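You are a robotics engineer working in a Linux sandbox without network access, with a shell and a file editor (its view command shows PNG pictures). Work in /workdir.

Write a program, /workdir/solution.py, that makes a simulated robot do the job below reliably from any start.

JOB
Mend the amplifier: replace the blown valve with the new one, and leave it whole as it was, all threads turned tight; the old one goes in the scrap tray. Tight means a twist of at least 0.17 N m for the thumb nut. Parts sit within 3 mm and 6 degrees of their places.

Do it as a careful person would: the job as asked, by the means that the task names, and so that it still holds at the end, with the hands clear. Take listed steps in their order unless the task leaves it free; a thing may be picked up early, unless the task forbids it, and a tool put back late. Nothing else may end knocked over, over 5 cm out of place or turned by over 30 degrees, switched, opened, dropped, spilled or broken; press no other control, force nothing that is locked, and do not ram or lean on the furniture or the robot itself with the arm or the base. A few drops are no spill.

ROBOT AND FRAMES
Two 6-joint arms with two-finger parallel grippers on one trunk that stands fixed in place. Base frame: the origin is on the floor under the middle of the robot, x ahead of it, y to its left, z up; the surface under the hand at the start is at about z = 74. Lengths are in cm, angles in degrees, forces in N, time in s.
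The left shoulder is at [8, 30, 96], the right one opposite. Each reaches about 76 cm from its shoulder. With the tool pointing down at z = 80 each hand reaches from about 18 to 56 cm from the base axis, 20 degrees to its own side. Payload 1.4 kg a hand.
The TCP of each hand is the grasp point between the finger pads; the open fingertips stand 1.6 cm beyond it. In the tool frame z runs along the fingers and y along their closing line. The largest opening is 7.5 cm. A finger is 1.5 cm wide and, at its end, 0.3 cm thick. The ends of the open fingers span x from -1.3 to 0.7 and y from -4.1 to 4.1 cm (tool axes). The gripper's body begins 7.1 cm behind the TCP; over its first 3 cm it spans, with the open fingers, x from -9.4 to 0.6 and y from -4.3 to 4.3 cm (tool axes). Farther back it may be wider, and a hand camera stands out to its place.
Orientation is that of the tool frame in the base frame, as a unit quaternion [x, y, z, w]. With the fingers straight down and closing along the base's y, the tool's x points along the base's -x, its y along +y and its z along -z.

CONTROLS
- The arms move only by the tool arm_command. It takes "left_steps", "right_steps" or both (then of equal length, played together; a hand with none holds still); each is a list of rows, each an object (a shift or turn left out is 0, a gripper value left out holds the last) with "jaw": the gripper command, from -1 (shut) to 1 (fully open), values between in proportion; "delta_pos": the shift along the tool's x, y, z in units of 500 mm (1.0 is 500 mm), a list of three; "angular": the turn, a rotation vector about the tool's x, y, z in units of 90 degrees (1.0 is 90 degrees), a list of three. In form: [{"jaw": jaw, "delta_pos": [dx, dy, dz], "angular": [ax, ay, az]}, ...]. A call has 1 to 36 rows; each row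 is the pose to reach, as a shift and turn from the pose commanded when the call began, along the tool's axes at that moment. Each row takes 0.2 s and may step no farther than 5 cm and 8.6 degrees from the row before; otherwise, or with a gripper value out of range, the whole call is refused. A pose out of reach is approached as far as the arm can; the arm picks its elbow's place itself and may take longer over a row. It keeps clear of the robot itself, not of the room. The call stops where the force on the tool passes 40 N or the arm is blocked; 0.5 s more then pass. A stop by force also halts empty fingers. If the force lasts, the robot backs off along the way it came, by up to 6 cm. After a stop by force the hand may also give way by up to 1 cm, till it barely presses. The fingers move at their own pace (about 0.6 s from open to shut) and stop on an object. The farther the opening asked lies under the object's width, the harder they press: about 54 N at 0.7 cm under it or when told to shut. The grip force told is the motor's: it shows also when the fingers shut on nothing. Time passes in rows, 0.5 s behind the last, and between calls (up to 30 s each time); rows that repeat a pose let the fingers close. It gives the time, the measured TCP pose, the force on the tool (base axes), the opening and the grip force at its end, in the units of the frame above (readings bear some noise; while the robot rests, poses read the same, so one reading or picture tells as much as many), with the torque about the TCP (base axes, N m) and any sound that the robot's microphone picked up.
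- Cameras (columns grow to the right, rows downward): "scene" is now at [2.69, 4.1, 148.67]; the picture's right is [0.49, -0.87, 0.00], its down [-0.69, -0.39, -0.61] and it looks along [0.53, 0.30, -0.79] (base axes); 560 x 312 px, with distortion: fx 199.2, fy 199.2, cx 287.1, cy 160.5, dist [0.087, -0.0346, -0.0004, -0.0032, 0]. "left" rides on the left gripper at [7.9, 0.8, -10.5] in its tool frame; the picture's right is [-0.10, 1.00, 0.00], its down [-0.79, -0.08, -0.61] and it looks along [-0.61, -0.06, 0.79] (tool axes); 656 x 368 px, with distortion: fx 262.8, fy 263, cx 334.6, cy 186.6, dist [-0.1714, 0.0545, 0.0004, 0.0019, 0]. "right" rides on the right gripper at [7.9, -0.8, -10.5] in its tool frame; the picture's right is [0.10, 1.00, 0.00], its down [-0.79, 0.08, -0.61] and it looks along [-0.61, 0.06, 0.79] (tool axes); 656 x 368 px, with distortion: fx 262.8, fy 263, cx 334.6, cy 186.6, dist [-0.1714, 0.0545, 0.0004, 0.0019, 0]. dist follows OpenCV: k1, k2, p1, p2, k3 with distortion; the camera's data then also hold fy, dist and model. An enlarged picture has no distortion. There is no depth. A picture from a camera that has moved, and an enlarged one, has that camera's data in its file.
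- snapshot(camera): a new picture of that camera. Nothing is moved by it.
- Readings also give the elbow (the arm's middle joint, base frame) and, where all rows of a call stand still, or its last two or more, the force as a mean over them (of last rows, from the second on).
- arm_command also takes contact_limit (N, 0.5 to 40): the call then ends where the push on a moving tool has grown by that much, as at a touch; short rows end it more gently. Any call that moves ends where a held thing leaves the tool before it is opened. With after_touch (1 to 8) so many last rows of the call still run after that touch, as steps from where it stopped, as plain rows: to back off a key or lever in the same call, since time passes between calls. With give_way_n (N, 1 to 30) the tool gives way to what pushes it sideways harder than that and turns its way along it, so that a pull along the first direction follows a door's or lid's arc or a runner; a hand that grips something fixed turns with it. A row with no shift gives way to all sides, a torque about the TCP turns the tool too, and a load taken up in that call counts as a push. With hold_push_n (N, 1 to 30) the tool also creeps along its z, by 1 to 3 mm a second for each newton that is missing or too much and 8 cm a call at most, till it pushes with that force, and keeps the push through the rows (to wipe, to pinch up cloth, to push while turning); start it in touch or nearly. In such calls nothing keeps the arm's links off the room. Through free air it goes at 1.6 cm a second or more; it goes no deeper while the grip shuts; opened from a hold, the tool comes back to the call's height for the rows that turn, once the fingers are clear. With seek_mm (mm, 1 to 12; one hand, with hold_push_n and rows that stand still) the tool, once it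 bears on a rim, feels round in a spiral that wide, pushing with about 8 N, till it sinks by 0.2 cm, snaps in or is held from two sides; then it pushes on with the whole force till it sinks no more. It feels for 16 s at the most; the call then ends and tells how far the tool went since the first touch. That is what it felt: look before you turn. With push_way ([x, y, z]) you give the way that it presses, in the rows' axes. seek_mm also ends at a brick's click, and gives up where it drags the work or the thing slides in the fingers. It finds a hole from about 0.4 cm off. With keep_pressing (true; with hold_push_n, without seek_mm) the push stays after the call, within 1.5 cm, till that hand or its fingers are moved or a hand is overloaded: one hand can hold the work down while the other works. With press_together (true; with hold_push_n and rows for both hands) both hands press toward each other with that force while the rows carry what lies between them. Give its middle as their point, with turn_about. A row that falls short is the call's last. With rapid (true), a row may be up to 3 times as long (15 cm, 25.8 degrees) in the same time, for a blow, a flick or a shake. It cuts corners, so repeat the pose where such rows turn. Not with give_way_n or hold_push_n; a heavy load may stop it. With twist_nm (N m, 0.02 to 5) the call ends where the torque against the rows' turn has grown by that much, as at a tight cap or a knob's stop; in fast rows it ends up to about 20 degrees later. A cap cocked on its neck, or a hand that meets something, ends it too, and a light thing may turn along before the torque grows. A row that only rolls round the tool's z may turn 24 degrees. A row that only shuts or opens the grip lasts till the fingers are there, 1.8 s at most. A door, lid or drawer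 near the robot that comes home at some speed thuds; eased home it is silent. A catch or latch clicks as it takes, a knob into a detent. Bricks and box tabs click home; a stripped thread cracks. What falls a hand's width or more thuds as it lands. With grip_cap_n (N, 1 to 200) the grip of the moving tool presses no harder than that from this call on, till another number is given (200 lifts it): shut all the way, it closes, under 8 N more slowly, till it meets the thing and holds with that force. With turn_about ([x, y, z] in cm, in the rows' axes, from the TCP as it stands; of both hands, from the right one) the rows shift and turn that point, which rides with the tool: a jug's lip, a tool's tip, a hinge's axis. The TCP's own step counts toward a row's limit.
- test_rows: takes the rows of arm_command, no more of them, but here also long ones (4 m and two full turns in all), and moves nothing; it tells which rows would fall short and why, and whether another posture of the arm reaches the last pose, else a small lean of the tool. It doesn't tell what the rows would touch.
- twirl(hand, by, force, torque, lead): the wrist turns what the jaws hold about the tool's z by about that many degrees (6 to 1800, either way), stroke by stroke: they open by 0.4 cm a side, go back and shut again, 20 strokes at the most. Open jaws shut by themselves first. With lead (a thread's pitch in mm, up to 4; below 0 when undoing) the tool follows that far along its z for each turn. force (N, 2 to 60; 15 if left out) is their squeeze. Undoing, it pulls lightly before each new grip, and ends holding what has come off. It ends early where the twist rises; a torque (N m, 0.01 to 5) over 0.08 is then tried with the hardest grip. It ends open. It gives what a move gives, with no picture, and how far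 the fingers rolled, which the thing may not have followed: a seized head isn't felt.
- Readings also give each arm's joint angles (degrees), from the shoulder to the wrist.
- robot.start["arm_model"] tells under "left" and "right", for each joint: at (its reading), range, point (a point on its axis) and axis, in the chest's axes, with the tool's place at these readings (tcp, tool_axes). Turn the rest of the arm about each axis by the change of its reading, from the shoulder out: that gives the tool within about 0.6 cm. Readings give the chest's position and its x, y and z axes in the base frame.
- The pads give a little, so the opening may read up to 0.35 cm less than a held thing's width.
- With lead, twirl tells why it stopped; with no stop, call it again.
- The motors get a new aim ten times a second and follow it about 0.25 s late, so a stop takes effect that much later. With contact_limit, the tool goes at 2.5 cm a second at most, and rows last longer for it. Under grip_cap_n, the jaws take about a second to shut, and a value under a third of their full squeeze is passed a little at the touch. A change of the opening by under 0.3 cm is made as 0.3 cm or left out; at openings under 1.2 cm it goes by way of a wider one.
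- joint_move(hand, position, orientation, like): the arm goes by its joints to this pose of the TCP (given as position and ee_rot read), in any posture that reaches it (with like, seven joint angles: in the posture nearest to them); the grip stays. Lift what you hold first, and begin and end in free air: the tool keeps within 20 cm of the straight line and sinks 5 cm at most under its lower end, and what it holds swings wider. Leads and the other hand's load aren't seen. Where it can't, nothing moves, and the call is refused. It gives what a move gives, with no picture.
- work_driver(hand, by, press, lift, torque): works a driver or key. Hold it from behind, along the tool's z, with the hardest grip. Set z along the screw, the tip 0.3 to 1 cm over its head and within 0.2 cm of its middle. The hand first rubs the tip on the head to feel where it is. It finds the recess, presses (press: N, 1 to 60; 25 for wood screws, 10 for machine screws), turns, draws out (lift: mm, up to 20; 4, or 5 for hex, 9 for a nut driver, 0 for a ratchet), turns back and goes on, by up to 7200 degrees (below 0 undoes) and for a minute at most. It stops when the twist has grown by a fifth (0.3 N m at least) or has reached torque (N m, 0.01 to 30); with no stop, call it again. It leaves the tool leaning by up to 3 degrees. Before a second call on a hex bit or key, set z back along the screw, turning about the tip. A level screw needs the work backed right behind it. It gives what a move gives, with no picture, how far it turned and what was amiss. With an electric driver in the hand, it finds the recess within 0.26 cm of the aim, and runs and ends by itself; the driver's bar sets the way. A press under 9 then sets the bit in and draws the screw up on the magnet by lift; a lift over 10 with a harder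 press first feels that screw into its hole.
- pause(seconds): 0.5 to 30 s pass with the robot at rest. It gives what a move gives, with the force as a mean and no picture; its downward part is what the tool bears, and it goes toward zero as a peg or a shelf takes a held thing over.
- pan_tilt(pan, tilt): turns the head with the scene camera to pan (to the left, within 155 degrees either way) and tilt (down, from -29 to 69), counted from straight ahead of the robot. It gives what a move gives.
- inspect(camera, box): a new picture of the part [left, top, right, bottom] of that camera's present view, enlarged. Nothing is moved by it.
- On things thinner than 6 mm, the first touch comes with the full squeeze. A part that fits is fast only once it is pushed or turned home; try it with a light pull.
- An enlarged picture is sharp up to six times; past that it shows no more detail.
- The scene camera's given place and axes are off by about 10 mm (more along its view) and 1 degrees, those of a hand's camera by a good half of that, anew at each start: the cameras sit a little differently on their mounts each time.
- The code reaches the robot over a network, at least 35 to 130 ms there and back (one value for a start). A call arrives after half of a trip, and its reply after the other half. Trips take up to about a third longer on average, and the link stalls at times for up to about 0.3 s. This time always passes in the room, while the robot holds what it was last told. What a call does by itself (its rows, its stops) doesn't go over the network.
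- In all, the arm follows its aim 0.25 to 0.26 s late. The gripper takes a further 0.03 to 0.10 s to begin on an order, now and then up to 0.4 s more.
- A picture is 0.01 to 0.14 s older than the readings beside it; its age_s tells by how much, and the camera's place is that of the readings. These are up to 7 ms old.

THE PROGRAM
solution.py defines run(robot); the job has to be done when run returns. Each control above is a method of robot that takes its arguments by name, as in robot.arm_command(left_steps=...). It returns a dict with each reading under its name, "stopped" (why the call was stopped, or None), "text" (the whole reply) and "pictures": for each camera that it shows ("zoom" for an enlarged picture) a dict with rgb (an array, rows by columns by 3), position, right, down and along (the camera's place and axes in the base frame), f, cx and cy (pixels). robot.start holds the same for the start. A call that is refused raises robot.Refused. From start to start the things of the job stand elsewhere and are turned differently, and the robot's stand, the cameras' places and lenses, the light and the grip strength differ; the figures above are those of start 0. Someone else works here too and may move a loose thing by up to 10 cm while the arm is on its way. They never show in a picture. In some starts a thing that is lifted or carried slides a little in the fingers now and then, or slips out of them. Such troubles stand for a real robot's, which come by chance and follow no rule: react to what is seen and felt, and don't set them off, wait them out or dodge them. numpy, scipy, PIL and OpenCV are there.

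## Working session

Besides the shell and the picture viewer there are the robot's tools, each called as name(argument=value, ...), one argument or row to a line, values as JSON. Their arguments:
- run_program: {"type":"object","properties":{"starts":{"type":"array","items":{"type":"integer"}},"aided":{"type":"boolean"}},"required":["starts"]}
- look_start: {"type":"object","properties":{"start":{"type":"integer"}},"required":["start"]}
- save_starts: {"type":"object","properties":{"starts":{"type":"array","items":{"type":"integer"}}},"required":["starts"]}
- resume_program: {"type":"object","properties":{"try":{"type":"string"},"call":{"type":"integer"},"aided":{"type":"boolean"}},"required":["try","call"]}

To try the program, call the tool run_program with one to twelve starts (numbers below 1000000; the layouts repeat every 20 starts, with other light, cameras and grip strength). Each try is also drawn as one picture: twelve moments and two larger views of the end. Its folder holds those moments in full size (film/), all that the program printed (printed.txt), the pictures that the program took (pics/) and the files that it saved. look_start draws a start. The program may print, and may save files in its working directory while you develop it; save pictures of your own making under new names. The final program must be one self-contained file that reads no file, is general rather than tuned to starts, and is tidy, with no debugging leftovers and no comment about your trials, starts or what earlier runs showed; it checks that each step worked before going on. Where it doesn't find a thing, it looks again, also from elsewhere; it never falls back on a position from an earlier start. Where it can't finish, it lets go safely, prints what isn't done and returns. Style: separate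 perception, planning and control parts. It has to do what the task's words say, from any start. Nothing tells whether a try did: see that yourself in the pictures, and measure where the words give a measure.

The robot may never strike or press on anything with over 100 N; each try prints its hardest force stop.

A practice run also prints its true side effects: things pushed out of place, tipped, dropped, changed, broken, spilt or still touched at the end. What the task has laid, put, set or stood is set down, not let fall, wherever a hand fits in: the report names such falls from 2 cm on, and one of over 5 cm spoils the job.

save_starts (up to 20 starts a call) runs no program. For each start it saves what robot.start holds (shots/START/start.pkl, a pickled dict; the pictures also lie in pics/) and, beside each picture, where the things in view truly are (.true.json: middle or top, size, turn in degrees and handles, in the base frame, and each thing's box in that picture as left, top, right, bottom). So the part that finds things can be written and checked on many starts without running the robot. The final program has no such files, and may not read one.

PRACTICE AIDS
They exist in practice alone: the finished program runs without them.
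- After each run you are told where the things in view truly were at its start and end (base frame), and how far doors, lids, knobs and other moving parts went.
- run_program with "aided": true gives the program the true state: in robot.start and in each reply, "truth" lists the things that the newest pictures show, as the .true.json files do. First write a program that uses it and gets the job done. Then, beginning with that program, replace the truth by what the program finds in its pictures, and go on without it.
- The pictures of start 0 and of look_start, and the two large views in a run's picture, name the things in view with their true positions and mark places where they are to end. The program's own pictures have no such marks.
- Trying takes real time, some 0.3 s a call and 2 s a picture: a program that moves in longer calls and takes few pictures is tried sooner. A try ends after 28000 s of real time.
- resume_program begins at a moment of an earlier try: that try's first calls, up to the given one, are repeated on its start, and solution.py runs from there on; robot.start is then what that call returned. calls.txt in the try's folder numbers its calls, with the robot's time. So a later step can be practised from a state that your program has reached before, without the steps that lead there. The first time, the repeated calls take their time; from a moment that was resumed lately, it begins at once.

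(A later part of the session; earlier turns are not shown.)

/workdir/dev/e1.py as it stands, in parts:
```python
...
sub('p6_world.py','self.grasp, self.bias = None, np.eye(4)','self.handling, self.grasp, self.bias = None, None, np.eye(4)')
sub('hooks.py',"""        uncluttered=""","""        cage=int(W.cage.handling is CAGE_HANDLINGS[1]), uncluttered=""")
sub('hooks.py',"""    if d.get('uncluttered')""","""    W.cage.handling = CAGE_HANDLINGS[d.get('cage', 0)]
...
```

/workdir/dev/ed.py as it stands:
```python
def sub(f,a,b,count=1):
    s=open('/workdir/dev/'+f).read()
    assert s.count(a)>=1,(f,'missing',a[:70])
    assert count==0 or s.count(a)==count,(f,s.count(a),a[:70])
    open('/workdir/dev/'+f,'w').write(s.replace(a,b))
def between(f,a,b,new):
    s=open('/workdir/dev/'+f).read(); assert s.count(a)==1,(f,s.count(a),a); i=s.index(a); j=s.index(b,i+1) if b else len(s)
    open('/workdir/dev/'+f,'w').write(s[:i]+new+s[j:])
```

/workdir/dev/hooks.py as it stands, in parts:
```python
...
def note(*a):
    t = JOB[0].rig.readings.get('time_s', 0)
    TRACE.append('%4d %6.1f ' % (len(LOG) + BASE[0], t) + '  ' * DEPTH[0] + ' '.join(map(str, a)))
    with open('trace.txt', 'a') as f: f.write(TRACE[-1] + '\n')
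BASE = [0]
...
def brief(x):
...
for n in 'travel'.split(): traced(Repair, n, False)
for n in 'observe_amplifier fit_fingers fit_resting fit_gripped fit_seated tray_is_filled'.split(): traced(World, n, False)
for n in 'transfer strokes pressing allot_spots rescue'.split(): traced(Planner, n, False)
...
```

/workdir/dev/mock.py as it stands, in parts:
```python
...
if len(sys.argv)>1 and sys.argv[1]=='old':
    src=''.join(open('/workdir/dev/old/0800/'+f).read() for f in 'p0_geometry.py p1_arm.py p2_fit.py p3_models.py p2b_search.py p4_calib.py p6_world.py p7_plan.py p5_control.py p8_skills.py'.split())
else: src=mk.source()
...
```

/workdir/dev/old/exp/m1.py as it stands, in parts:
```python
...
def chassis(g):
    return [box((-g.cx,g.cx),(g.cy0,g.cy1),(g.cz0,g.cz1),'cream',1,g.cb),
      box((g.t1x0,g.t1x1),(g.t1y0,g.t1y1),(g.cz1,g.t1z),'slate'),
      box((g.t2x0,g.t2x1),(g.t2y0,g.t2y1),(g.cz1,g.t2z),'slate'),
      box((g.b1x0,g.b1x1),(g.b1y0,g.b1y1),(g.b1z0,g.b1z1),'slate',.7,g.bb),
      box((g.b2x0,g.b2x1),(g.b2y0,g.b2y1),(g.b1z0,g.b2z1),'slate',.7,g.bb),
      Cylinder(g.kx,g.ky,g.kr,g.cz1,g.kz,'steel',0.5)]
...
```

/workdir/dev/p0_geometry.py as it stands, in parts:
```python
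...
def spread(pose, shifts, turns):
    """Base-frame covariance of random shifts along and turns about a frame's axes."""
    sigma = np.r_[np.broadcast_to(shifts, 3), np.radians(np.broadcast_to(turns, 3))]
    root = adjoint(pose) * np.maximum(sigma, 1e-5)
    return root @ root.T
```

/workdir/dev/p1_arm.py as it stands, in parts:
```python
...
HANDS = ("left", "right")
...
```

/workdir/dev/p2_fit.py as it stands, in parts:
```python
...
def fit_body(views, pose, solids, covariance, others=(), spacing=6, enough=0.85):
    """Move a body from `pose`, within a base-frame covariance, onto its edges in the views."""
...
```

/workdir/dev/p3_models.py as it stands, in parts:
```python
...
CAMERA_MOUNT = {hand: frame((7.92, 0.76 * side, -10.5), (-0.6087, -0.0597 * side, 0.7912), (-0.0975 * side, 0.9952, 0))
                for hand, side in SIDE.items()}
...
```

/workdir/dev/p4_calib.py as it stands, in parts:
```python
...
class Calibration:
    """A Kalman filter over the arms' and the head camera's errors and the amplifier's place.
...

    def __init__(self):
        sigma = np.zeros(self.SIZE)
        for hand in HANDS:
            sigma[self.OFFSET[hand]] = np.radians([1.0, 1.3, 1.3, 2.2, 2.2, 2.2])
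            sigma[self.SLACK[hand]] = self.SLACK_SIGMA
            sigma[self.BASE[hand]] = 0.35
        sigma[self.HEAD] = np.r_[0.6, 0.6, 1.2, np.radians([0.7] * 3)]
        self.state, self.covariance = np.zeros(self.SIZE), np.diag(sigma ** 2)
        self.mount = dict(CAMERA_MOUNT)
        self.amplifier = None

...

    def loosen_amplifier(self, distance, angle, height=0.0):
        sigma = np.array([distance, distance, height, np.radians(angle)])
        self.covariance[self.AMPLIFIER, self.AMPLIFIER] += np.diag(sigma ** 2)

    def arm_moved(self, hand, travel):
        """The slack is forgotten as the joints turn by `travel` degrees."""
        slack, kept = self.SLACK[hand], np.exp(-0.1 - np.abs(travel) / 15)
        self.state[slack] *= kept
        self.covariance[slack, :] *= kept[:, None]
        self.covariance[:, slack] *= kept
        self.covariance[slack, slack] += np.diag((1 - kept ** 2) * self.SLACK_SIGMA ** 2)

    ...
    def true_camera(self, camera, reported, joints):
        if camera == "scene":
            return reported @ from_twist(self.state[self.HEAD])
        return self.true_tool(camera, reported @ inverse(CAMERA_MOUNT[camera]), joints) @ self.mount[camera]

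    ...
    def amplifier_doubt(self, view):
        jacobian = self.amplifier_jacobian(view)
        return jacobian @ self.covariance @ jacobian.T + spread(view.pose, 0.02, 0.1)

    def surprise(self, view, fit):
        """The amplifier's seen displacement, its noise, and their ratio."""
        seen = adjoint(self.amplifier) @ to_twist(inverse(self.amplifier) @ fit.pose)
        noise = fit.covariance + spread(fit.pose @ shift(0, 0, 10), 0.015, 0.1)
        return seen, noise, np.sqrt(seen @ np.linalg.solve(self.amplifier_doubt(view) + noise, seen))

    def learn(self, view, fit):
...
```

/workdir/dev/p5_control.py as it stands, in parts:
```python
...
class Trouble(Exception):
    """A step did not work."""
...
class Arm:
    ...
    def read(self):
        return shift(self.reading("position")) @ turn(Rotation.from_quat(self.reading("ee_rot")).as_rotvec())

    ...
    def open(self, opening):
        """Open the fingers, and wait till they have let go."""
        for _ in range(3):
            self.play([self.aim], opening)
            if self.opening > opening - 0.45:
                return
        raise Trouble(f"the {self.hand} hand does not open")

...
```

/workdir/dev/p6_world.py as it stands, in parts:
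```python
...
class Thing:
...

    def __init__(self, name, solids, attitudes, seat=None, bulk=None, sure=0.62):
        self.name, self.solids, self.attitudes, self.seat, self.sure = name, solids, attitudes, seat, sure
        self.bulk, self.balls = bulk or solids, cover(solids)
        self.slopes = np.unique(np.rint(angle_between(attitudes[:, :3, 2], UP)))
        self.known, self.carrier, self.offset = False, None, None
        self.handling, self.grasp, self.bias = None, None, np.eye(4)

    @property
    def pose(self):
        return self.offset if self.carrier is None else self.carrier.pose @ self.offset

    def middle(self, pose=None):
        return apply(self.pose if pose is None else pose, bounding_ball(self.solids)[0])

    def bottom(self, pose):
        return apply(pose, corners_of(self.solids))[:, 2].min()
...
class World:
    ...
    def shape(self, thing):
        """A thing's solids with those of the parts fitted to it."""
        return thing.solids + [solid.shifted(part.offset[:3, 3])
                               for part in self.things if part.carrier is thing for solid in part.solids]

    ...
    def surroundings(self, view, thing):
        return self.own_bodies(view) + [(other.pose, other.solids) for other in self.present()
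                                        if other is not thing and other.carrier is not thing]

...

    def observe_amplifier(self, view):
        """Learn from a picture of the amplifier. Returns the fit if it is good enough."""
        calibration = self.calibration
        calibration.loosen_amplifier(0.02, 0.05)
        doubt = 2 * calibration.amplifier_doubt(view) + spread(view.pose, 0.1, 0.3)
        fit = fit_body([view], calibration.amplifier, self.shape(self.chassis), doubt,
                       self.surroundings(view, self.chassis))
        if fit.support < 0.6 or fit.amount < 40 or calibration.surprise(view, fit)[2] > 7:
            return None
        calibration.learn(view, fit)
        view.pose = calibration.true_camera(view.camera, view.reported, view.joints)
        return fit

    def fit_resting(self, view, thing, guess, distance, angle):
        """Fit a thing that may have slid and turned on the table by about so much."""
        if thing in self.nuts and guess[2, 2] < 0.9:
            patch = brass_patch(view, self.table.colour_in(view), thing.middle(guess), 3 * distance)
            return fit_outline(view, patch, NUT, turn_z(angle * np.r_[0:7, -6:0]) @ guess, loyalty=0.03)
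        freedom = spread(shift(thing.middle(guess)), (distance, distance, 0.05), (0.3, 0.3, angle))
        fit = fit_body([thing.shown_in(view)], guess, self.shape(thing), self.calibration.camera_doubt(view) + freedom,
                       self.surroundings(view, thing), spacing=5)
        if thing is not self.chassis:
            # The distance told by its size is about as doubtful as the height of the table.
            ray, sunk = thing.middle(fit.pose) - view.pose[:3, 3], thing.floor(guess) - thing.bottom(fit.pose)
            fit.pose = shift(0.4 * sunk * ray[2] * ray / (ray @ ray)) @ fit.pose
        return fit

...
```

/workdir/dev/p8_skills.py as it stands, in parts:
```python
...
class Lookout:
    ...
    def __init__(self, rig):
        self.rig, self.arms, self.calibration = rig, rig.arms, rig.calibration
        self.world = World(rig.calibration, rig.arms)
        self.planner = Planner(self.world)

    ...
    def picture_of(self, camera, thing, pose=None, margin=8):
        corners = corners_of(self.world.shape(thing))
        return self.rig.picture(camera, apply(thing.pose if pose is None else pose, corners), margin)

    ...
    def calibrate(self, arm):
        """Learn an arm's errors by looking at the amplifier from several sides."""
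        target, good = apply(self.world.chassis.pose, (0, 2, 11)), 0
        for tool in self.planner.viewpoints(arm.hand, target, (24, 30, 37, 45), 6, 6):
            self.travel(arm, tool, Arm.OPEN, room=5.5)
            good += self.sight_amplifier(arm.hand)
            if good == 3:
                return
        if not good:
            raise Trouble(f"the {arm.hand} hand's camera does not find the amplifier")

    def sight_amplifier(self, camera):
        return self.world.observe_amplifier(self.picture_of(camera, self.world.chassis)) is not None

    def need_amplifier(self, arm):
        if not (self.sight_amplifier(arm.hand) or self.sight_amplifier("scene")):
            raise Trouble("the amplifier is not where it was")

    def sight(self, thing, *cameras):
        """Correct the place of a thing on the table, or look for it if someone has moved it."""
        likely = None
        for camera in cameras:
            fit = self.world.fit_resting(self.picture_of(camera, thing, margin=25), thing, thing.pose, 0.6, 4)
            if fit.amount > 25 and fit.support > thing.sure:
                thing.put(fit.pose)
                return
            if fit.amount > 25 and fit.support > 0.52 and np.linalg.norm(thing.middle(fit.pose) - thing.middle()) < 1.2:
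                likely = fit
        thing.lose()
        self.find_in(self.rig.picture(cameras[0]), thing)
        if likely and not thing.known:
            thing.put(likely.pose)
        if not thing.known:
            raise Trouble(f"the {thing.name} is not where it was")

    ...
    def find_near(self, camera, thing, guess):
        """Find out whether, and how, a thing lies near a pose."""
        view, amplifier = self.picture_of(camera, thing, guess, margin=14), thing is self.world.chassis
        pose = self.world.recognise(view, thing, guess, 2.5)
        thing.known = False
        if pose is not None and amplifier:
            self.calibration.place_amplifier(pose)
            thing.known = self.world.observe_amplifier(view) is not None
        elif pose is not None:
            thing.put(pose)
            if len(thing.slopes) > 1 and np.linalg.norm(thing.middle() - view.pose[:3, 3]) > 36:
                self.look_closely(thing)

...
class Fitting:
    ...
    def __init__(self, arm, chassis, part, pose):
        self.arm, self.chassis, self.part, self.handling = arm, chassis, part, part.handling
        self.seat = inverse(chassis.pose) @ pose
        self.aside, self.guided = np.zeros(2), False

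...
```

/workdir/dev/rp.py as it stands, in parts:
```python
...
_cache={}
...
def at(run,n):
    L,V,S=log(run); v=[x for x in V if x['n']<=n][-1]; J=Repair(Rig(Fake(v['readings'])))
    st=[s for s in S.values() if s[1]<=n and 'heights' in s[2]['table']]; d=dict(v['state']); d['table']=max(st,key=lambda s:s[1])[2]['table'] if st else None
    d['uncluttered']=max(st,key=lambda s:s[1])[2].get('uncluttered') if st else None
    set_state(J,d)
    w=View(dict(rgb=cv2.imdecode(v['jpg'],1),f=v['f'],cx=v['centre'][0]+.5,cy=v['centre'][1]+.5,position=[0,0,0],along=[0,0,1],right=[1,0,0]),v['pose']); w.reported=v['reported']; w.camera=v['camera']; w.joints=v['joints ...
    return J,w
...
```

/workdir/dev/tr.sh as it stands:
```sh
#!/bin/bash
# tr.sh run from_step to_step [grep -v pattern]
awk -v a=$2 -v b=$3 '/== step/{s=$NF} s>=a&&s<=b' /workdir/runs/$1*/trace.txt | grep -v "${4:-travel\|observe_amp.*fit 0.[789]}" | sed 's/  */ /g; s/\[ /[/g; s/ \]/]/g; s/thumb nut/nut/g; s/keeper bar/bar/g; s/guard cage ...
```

View /workdir/pics/a.png

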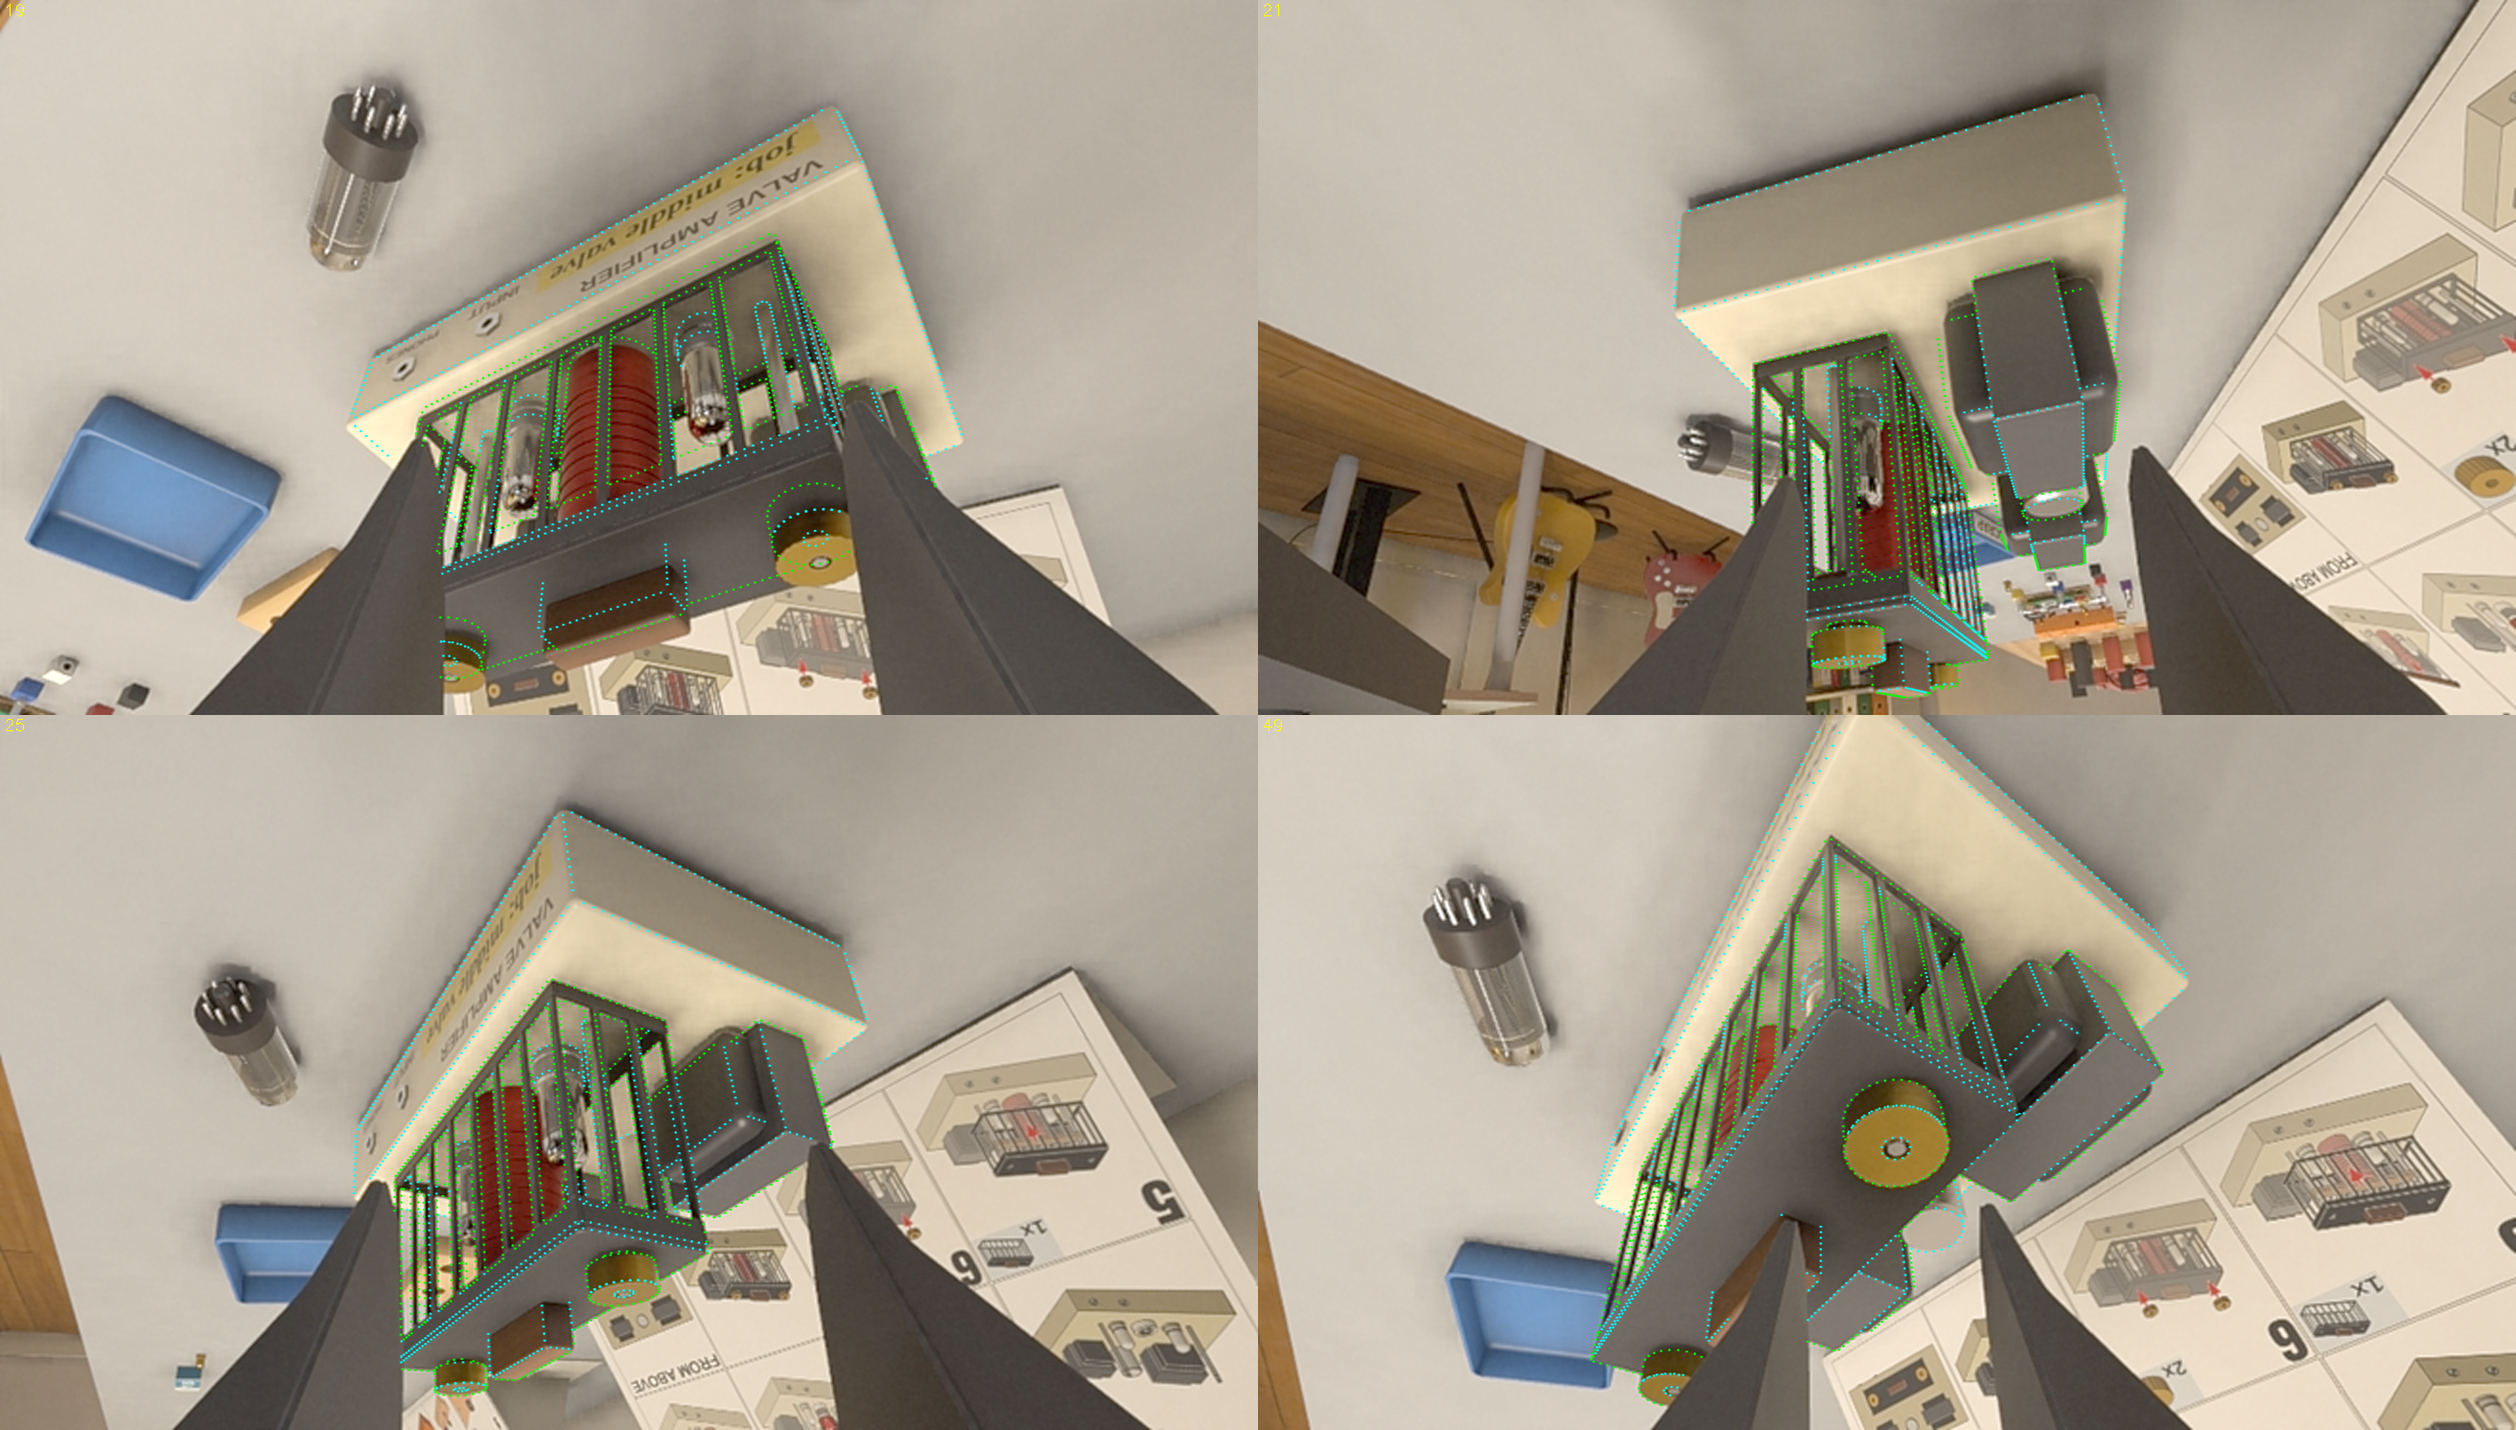

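```bash
cd /workdir/runs; cat 02[3-6]*/trace.txt 03*/trace.txt | grep -o "observe_amplifier(view[0-9]*) -> .*" | awk '{if($3=="None")k="None"; else {split($4,a,"/"); k=sprintf("%.2f",int(a[1]*20)/20)}; c[k]++} END{for(k in c)print k,c[k]}' | sort | tr '\n' ';'; echo; grep "observe_amplifier.*\(None\|fit 0.[67]\)" 02[36]*/trace.txt 03*/trace.txt | grep -v start57 | sed 's/\/trace.txt: */ /; s/  */ /g; s/observe_amplifier//' | awk '{print $1,$2,$6,$7}' | tr '\n' ';' | cut -c1-3000
```

```text
0.60 1;0.65 4;0.70 32;0.75 112;0.80 224;0.85 426;0.90 338;0.95 71;None 29;
023_start10 198 fit 0.79/307;023_start10 455 fit 0.72/532;023_start10 473 fit 0.75/563;023_start10 502 fit 0.73/562;023_start10 551 fit 0.74/568;023_start10 604 fit 0.72/554;023_start10 640 fit 0.75/574;023_start10 681 fit 0.74/574;023_start10 730 fit 0.74/571;023_start10 758 fit 0.73/568;023_start10 816 fit 0.75/569;023_start3 49 fit 0.76/636;023_start3 70 fit 0.77/643;023_start3 111 fit 0.77/549;023_start3 132 fit 0.76/538;023_start3 177 fit 0.78/582;023_start3 236 fit 0.75/286;023_start3 243 fit 0.76/243;023_start6 49 fit 0.79/420;023_start6 113 fit 0.78/342;023_start6 131 fit 0.75/339;023_start6 166 fit 0.77/421;023_start6 172 fit 0.79/613;023_start6 425 fit 0.78/212;023_start6 456 fit 0.78/342;023_start6 467 fit 0.75/451;023_start6 486 fit 0.79/465;023_start6 504 fit 0.75/444;023_start6 533 fit 0.78/697;023_start6 538 fit 0.76/688;023_start7 49 fit 0.79/530;023_start7 66 fit 0.78/513;023_start7 87 fit 0.79/518;023_start7 218 fit 0.79/348;023_start7 227 fit 0.76/607;023_start7 293 fit 0.79/272;023_start7 471 fit 0.79/126;023_start7 520 fit 0.79/264;023_start7 537 fit 0.79/770;023_start7 555 fit 0.76/751;023_start7 572 fit 0.77/748;023_start7 591 fit 0.78/756;023_start7 624 fit 0.78/751;023_start7 662 fit 0.79/755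;023_start7 727 fit 0.78/410;026_start25 111 fit 0.74/396;026_start25 129 fit 0.74/392;026_start25 160 fit 0.76/521;026_start25 166 fit 0.77/654;026_start25 477 fit 0.62/174;026_start25 489 fit 0.78/435;026_start31 56 fit 0.77/601;026_start31 73 fit 0.79/618;026_start31 116 fit 0.77/352;026_start31 135 fit 0.79/355;026_start31 156 fit 0.76/349;026_start31 213 fit 0.78/301;026_start31 499 fit 0.73/262;026_start31 526 fit 0.77/711;026_start38 72 fit 0.79/594;026_start38 113 fit 0.78/333;026_start38 131 fit 0.76/325;026_start38 148 fit 0.75/313;026_start38 177 fit 0.79/549;026_start40 129 fit 0.75/448;026_start40 145 fit 0.72/431;026_start40 182 fit 0.78/730;026_start40 353 fit 0.77/214;026_start40 498 fit 0.77/302;026_start40 510 fit 0.78/219;026_start40 521 fit 0.78/535;031_start42 19 fit 0.79/551;031_start42 53 fit 0.76/409;031_start42 72 fit 0.77/414;031_start42 162 fit 0.74/451;031_start42 168 fit 0.73/602;031_start42 418 fit 0.78/219;031_start42 435 fit 0.74/173;031_start42 479 fit 0.79/428;031_start42 521 fit 0.78/422;031_start42 557 fit 0.79/719;031_start42 562 fit 0.76/689;031_start44 226 fit 0.69/210;031_start44 439 fit 0.78/267;031_start44 672 None ;031_start44 684 None ;031_start44 696 None ;031_start44 708 None ;031_start44 720 None ;031_start44 732 None ;031_start48 110 fit 0.74/415;031_start48 127 fit 0.78/419;031_start54 120 fit 0.76/314;031_start54 157 fit 0.78/317;032_start43 23 fit 0.77/470;032_start43 56 fit 0.74/578;032_start43 73 fit 0.75/584;032_start43 112 fit 0.71/482;032_start43 131 fit 0.70/449;032_start43 150 fit 0.67/437;032_start43 165 fit 0.77/448;032_start43 171 fit 0.75/598;032_start43 232 fit 0.78/304;032_start43 238 fit 0.73/267;032_start43 291 fit 0.78/239;032_start43 402 fit 0.74/197;032_start44 220 f
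```

```bash
cd /workdir/dev; sed -n '/^class EdgeMatch/,/^def fit_body/p' p2_fit.py
```

```text
class EdgeMatch:
    """The linearised problem of laying predicted edges on found ones."""

    FLOOR = 0.12
    SHARED = 0.15

    def __init__(self, edges, scales, prior, offset):
        self.jacobian = np.vstack([e.jacobian / s for e, s in zip(edges, scales)])
        self.places = np.vstack([e.places / s for e, s in zip(edges, scales)])
        self.quality = np.vstack([e.quality for e in edges])
        self.weights = np.concatenate([e.weights for e in edges])
        self.prior, self.stiffness, self.offset = prior, np.linalg.inv(prior), offset

    def match(self, twist, sigma):
        miss = self.places - (self.jacobian @ twist)[:, None]
        return self.quality * np.exp(-0.5 * (miss / sigma) ** 2)

    def score(self, twist):
        total = twist + self.offset
        seen = self.weights @ np.log((self.FLOOR + self.match(twist, 1.0).max(1)) / (self.FLOOR + 0.2))
        return self.SHARED * seen - 0.5 * total @ self.stiffness @ total

    def refine(self, twist, sigmas):
        for sigma in sigmas:
            match = self.match(twist, sigma) ** 1.5
            share = match / (self.FLOOR + match.sum(1, keepdims=True))
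            weighted = self.jacobian.T * (self.SHARED * self.weights / min(sigma, 0.6) ** 2)
            self.information = (weighted * share.sum(1)) @ self.jacobian
            twist = np.linalg.solve(self.information + self.stiffness,
                                    weighted @ (share * self.places).sum(1) - self.stiffness @ self.offset)
        return twist

    def result(self, pose, twist):
        amount = self.weights @ (self.match(twist, 1.2).max(1) > 0.15)
        posterior = adjoint(pose) @ np.linalg.inv(self.information + self.stiffness) @ adjoint(pose).T
        return Fit(pose, posterior, amount / self.weights.sum(), amount, self.score(twist))

    def distinct(self, twists, count):
        chosen = []
        for twist in twists:
            if all(np.abs(self.jacobian @ (twist - other)).mean() > 1.2 for other in chosen):
                chosen.append(twist)
            if len(chosen) == count:
                break
        return chosen

    def candidates(self, count=3000):
        """A few different twists that score well, the best first."""
        random = np.random.default_rng(0)
        draws = random.standard_normal((count, 6)) @ np.linalg.cholesky(self.prior).T - self.offset
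        draws[0] = 0
        grid = np.arange(-40, 41)
        near = self.quality[:, :, None] * np.exp(-0.5 * ((self.places[:, :, None] - grid) / 2.0) ** 2)
        table = (np.log(self.FLOOR + near.max(1)) * self.weights[:, None]).astype(np.float32)
        moves = (draws @ self.jacobian.T).astype(np.float32)
        scores = table[np.arange(len(table)), np.clip(np.rint(moves), -40, 40).astype(int) + 40].sum(1)
        guesses = self.distinct(draws[np.argsort(-scores)[:400]], 14)
        refined = [self.refine(guess, (3, 2.5, 2, 2, 1.5, 1.2, 1)) for guess in guesses]
        return self.distinct(sorted(refined, key=self.score, reverse=True), 4)


def fit_body(views, pose, solids, covariance, others=(), spacing=6, enough=0.85):
```

```bash
cd /workdir/dev; cat > sur.py <<'EOF'
exec(open('/workdir/dev/rp.py').read())
import re
for run in sys.argv[1:]:
    ns=[int(x) for x in re.findall(r'observe_amplifier\(view(\d+)\)',open(glob.glob('/workdir/runs/%s*/trace.txt'%run)[0]).read())]
    out=[]
    for i,n in enumerate(ns):
        if i==0 or (i>8 and i%4): continue
        J,w=at(run,n); W=J.world; c=J.calibration
        if w.camera=='scene': continue
        c.loosen_amplifier(0.02,0.05); W.chassis.known=True
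        doubt=2*c.amplifier_doubt(w)+spread(w.pose,0.1,0.3); sh,ot=W.shape(W.chassis),W.surroundings(w,W.chassis)
        fit=fit_body([w],c.amplifier,sh,doubt,ot); s='%d:%.2f/%.1f'%(n,fit.support,c.surprise(w,fit)[2])
        if fit.support<0.85 and fit.amount>10:
            f2=fit_body([w],fit.pose,sh,doubt/4,ot)
            if f2.support>fit.support+0.03: s+='=>%.2f/%.1f'%(f2.support,c.surprise(w,f2)[2])
        out.append(s)
    print(run,' '.join(out),flush=True); _cache.clear()
EOF
(OMP_NUM_THREADS=1 python3 sur.py 033_start57 032_start43 032_start44 032_start49 032_start54 033_start41 > /tmp/o1 2>&1 &  OMP_NUM_THREADS=1 python3 sur.py 033_start50 033_start52 033_start53 033_start55 033_start56 033_start59 > /tmp/o2 2>&1; wait); cat /tmp/o1 /tmp/o2
```

```text
033_start57 19:0.66/3.8=>0.88/1.7 21:0.82/10.2 23:0.88/11.0 25:0.86/6.5 27:0.82/10.6 29:0.86/7.7 32:0.90/3.6 34:0.92/3.3 77:0.90/8.8 105:0.89/8.3 136:0.89/8.0 209:0.94/10.1 272:0.95/9.6
032_start43 19:0.81/1.6 21:0.86/2.6 23:0.77/3.5 26:0.88/3.7 28:0.86/2.8 30:0.89/2.3 43:0.86/1.5 99:0.86/2.9 150:0.67/2.1 193:0.83/1.1 238:0.73/1.8 318:0.86/1.5 362:0.84/0.9 402:0.74/2.0 438:0.81/3.0 519:0.83/0.9
032_start44 19:0.87/2.7 21:0.89/3.1 23:0.85/1.9 26:0.90/3.1 28:0.89/3.1 30:0.89/0.7 43:0.96/1.6 96:0.90/1.0 164:0.88/2.0 220:0.67/3.2 262:0.85/1.6 331:0.87/2.6 380:0.86/0.9 427:0.86/0.8 459:0.72/1.0 495:0.82/6.0 572:0.72/2.1 650:0.71/2.7
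032_start49 19:0.88/1.0 21:0.85/1.7 23:0.88/1.9 26:0.85/1.8 28:0.84/2.5 30:0.83/1.6 43:0.89/1.7 100:0.93/2.0 147:0.84/2.4 208:0.81/1.8 254:0.88/1.6 314:0.92/0.4 366:0.83/1.3 399:0.91/1.6 434:0.93/0.7 528:0.89/2.5
032_start54 19:0.90/3.3 21:0.84/1.9 23:0.87/3.6 26:0.92/1.9 28:0.90/2.1 30:0.89/1.6 44:0.88/1.6 101:0.87/2.1 152:0.75/2.0 198:0.85/2.0 244:0.81/2.1 310:0.89/1.4 363:0.90/2.2 397:0.88/1.3 436:0.81/0.9 517:0.80/2.7 578:0.84/2.9
033_start41 19:0.92/2.8 21:0.88/2.3 23:0.81/3.0 26:0.89/2.9 28:0.88/1.9 30:0.85/1.9 43:0.91/1.7 100:0.94/2.8 155:0.72/1.3 206:0.84/1.4 250:0.85/0.9
033_start50 19:0.87/2.6 21:0.82/1.5 23:0.90/2.4 26:0.90/2.1 28:0.88/3.0 30:0.85/3.3 43:0.94/1.7 94:0.93/2.3 139:0.85/2.1 195:0.90/3.2 241:0.94/3.8 316:0.87/2.4 371:0.89/1.5 418:0.73/2.0 460:0.90/1.9 506:0.81/3.8 572:0.79/3.8
033_start52 19:0.91/1.5 21:0.89/1.8 23:0.84/2.7 26:0.90/2.7 28:0.92/1.9 30:0.86/1.8 43:0.91/2.7 98:0.94/2.7 150:0.77/2.5 200:0.81/1.6 243:0.89/1.1 342:0.88/1.3 398:0.83/1.5 433:0.90/1.7 470:0.93/2.0
033_start53 19:0.87/1.5 21:0.90/1.6 23:0.90/1.7 26:0.81/1.2 28:0.86/1.6 30:0.83/1.9 43:0.92/1.1 99:0.90/1.5 161:0.80/4.2 204:0.93/1.7 280:0.89/2.2 330:0.95/2.1 392:0.93/3.2 431:0.80/2.2 475:0.90/2.4 564:0.94/2.7
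033_start55 19:0.87/1.7 21:0.89/2.3 23:0.90/1.5 26:0.88/2.4 28:0.83/3.0 30:0.86/2.9 43:0.94/2.5 96:0.86/1.3 143:0.82/1.1 193:0.85/2.9
033_start56 19:0.85/1.2 21:0.85/1.6 23:0.87/1.5 26:0.82/1.5 28:0.84/0.9 41:0.88/0.6 47:0.87/1.5 106:0.83/1.5 164:0.77/2.9 205:0.92/0.9 272:0.84/1.3 326:0.91/1.9 377:0.83/3.3 416:0.89/1.2 471:0.83/2.1 539:0.94/2.6
033_start59 19:0.88/1.3 21:0.86/2.2 23:0.86/2.3 26:0.87/2.5 28:0.90/2.5 30:0.92/1.2 43:0.87/1.6 104:0.93/1.8 154:0.83/2.3 215:0.86/2.0 262:0.87/1.6 401:0.92/1.6 446:0.88/1.2 485:0.78/2.4 538:0.87/2.7 623:0.94/3.6
```

```bash
cd /workdir/dev; cat > /tmp/e.py <<'EOF'
import sys; sys.path.insert(0,'/workdir/dev')
from ed import *
between('p6_world.py','    def observe_amplifier(self','    def fit_resting(self','''    def observe_amplifier(self, view):
        """Learn from a picture of the amplifier. Returns False if it is not to be seen where it should be."""
        calibration, shape, others = self.calibration, self.shape(self.chassis), self.surroundings(view, self.chassis)
        calibration.loosen_amplifier(0.02, 0.05)
        doubt = 2 * calibration.amplifier_doubt(view) + spread(view.pose, 0.1, 0.3)
        fit = fit_body([view], calibration.amplifier, shape, doubt, others)
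        if fit.support < 0.8:
            again = fit_body([view], fit.pose, shape, doubt / 4, others)
            fit = again if again.support > fit.support + 0.05 else fit
        if fit.support < 0.6 or fit.amount < 40 or calibration.surprise(view, fit)[2] > 6.5:
            return False
        calibration.learn(view, fit)
        view.pose = calibration.true_camera(view.camera, view.reported, view.joints)
        return True

    def relearn_arm(self, view):
        """Learn an arm's errors afresh, if its camera's picture shows the amplifier."""
        before = self.calibration.covariance.copy()
        self.calibration.loosen_arm(view.camera)
        if self.observe_amplifier(view):
            return True
        self.calibration.covariance = before
        return False

''')
between('p4_calib.py','    def __init__(self):','    @property','''    def __init__(self):
        self.state, self.covariance = np.zeros(self.SIZE), np.zeros((self.SIZE, self.SIZE))
        self.loosen(self.HEAD, np.r_[0.6, 0.6, 1.2, np.radians([0.7] * 3)])
        for hand in HANDS:
            self.loosen(self.SLACK[hand], self.SLACK_SIGMA)
            self.loosen_arm(hand)
        self.mount = dict(CAMERA_MOUNT)
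        self.amplifier = None

''')
between('p4_calib.py','    def loosen_amplifier(self','    def arm_moved','''    def loosen(self, part, sigma):
        self.covariance[part, part] += np.diag(np.square(sigma))

    def loosen_amplifier(self, distance, angle, height=0.0):
        self.loosen(self.AMPLIFIER, [distance, distance, height, np.radians(angle)])

    def loosen_arm(self, hand):
        self.loosen(self.OFFSET[hand], np.radians([1.0, 1.3, 1.3, 2.2, 2.2, 2.2]))
        self.loosen(self.BASE[hand], [0.35] * 3)

''')
sub('p4_calib.py','''        self.covariance[slack, slack] += np.diag((1 - kept ** 2) * self.SLACK_SIGMA ** 2)''','''        self.loosen(slack, np.sqrt(1 - kept ** 2) * self.SLACK_SIGMA)''')
sub('p8_skills.py','''            good += self.sight_amplifier(arm.hand)
            if good == 3:''','''            view = self.picture_of(arm.hand, self.world.chassis)
            if self.world.observe_amplifier(view):
                good += 1
            elif self.world.relearn_arm(view):
                good = 1
            if good == 3:''')
between('p8_skills.py','    def sight_amplifier(self','    def sight(self','''    def sight_amplifier(self, camera):
        return self.world.observe_amplifier(self.picture_of(camera, self.world.chassis))

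    def need_amplifier(self, arm):
        """Look at the amplifier from a hand, and from the head if that fails."""
        view = self.picture_of(arm.hand, self.world.chassis)
        if not self.world.observe_amplifier(view):
            if not self.sight_amplifier("scene"):
                raise Trouble("the amplifier is not where it was")
            self.world.relearn_arm(view)

''')
sub('p8_skills.py','thing.known = self.world.observe_amplifier(view) is not None','thing.known = self.world.observe_amplifier(view)')
sub('hooks.py',"for n in 'observe_amplifier fit_fingers","""_learn = Calibration.learn
def _learned(self, view, fit):
    note('learn', view.camera, brief(fit), 'surprise %.1f' % self.surprise(view, fit)[2]); _learn(self, view, fit)
Calibration.learn = _learned
for n in 'observe_amplifier relearn_arm fit_fingers""")
sub('tr.sh','travel\\|observe_amp.*fit 0.[789]','travel\\|observe_amp.*True\\|learn.*fit 0.[789].*surprise [0-3]')
EOF
python3 /tmp/e.py; W=220 ./tr.sh 033_start55 0 3 "observe_amp.*fit 0.[789]\|stroke (" | grep -v fit_resting | sed -n '14,75p'
```

```text
 18 28.4 travel(left, @[40. -11. 90.7], 7.50) -> None 
 20 30.7 travel(left, @[47.2 -6.8 88.8], 7.50) -> None 
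 22 32.5 travel(left, @[43.1 -8.2 88.8], 7.50) -> None 
 24 37.7 travel(left, @[23.2 54.6 102.]) -> None 
 24 37.7 calibrate(right)
 25 40.3 travel(right, @[37.6 -23.9 96.], 7.50) -> None 
 27 44.0 travel(right, @[43.7 -36.4 92.6], 7.50) -> None 
 29 48.3 travel(right, @[39. -13. 92.6], 7.50) -> None 
 31 52.4 travel(right, @[23.2 -54.6 102.]) -> None 
 31 52.4 survey((amplifier,tray,new), (valve stand))
 36 53.5 find_near(scene, tray, @[22.4 -45.3 74.]) -> tray at [22.3 -44.92 75.63] err [-0.3 -0.02 0.13] tilt 0.1/0 
 36 53.5 find_in(view34, tray) -> tray at [22.3 -44.92 75.63] err [-0.3 -0.02 0.13] tilt 0.1/0 
 37 53.5 find_near(scene, new, @[34. -41.8 75.6]) -> new at [32.17 -45.16 75.48] err [-0.13 -0.06 -0.02] tilt 92.1/92 
 37 53.5 find_in(view34, new) -> new at [32.17 -45.16 75.48] err [-0.13 -0.06 -0.02] tilt 92.1/92 cpu 2.3
 38 53.5 find_near(scene, valve stand, @[41.4 -44.3 74.]) -> valve stand at [41.43 -44.26 74.88] err [-0.27 -0.16 -0.02] tilt 0.1/0 
 38 53.5 find_in(view34, valve stand) -> valve stand at [41.43 -44.26 74.88] err [-0.27 -0.16 -0.02] tilt 0.1/0 
 41 59.4 transfer(new, ., (nut,nut,cage,bar)) -> r36 cost 21.7 cpu 2.6
 41 59.4 strokes(nut) -> (r1,85,220) 
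 41 59.4 strokes(nut) -> (r0,40,250) 
 41 59.4 allot_spots() -> None cpu 5.8
 41 59.4 == step 1
 41 59.4 take_off(nut)
 41 59.4 unscrew(nut)
 41 59.4 strokes(nut, None) -> (r1,85,220) 
 41 59.4 grasp(nut, r1, @[53.5 -17.3 90.])
 42 69.3 travel(right, @[53.2 -17.4 96.3], 3.75) -> None 
 50 77.2 close 30 width 2.35 grip 28.3
 50 77.2 -> True nut at [53.46 -17.34 90.63] err [-0.34 -0.24 0.03] tilt 0.0/0 
 52 77.2 fit_gripped(view52, nut, 0.25, 2.50) -> fit 0.97/248 
 52 77.2 bias [-0.01 -0.01 -0.01 -0.1 -0.23 0.03] nut at [53.43 -17.37 90.64] err [-0.37 -0.27 0.04] tilt 0.0/0
 114 180.2 !! stopped: stopped in row 4 (right hand): the force on the tool passed its limit at 40 N (the readings are from after the stop); the commanded pose is now the measured one
 114 180.2 !! TROUBLE the right arm was stopped (stopped in row 4 (right hand): the force on the tool passed its limit at 40 N (the readings are from after the stop); the commanded pose is now the measured one)
 114 180.2 recover(nut)
 114 180.2 back_off()
 119 189.7 travel(right, @[23.2 -54.6 102.]) -> None 
 119 189.7 survey((amplifier), ())
 123 190.8 observe_amplifier(view123) -> None 
 124 190.8 find_near(scene, amplifier, @[49.1 -21.3 74.]) -> 
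 124 190.8 find_in(view122, amplifier) -> cpu 10.0
 127 203.1 take_off(nut)
 127 203.1 unscrew(nut)
 127 203.1 strokes(nut, None) -> (r2,460,575) 
 127 203.1 grasp(nut, r2, @[54.2 -16.7 90.6])
 128 207.2 travel(right, @[53.8 -16.8 96.9], 4.75) -> None 
 136 215.2 close 30 width 2.38 grip 26.0
 136 215.2 -> True nut at [54.19 -16.72 91.18] err [-0.21 -0.22 -0.02] tilt 0.0/0 
 139 219.6 comes_off() -> False 
 147 229.8 comes_off() -> True 
 147 229.8 transfer(new, ., (nut,nut,cage,bar)) -> r36 cost 20.0 
 147 229.8 strokes(nut) -> (r0,45,255) 
 147 229.8 allot_spots() -> None cpu 3.1
 147 229.8 bring(nut, .)
 147 229.8 transfer(nut, .) -> r2 cost 0.5 
 148 238.4 travel(right, @[31.7 -30.7 80.8]) -> None 
 149 238.4 fit_gripped(view149, nut, 0.25, 2.50) -> fit 0.78/193 
 149 238.4 sight_load(right, nut) -> nut at [32.01 -31.71 80.25] err [-0.49 -0.31 -0.05] tilt 0.4/0 
 149 238.4 set_down(right, nut, @[32. -31. 74.4])
 155 246.9 release(right, nut) -> nut at [31.64 -32.66 74.8] err [-0.46 -0.26 0.2] tilt 1.0/0 
 155 246.9 -> nut at [31.64 -32.66 74.8] err [-0.46 -0.26 0.2] tilt 0.0/0 
 156 246.9 sight(nut, right) -> nut at [31.6 -32.66 74.67] err [-0.5 -0.26 0.07] tilt 0.3/0 
 156 246.9 stand_up(nut)
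 156 246.9 == step 2
```

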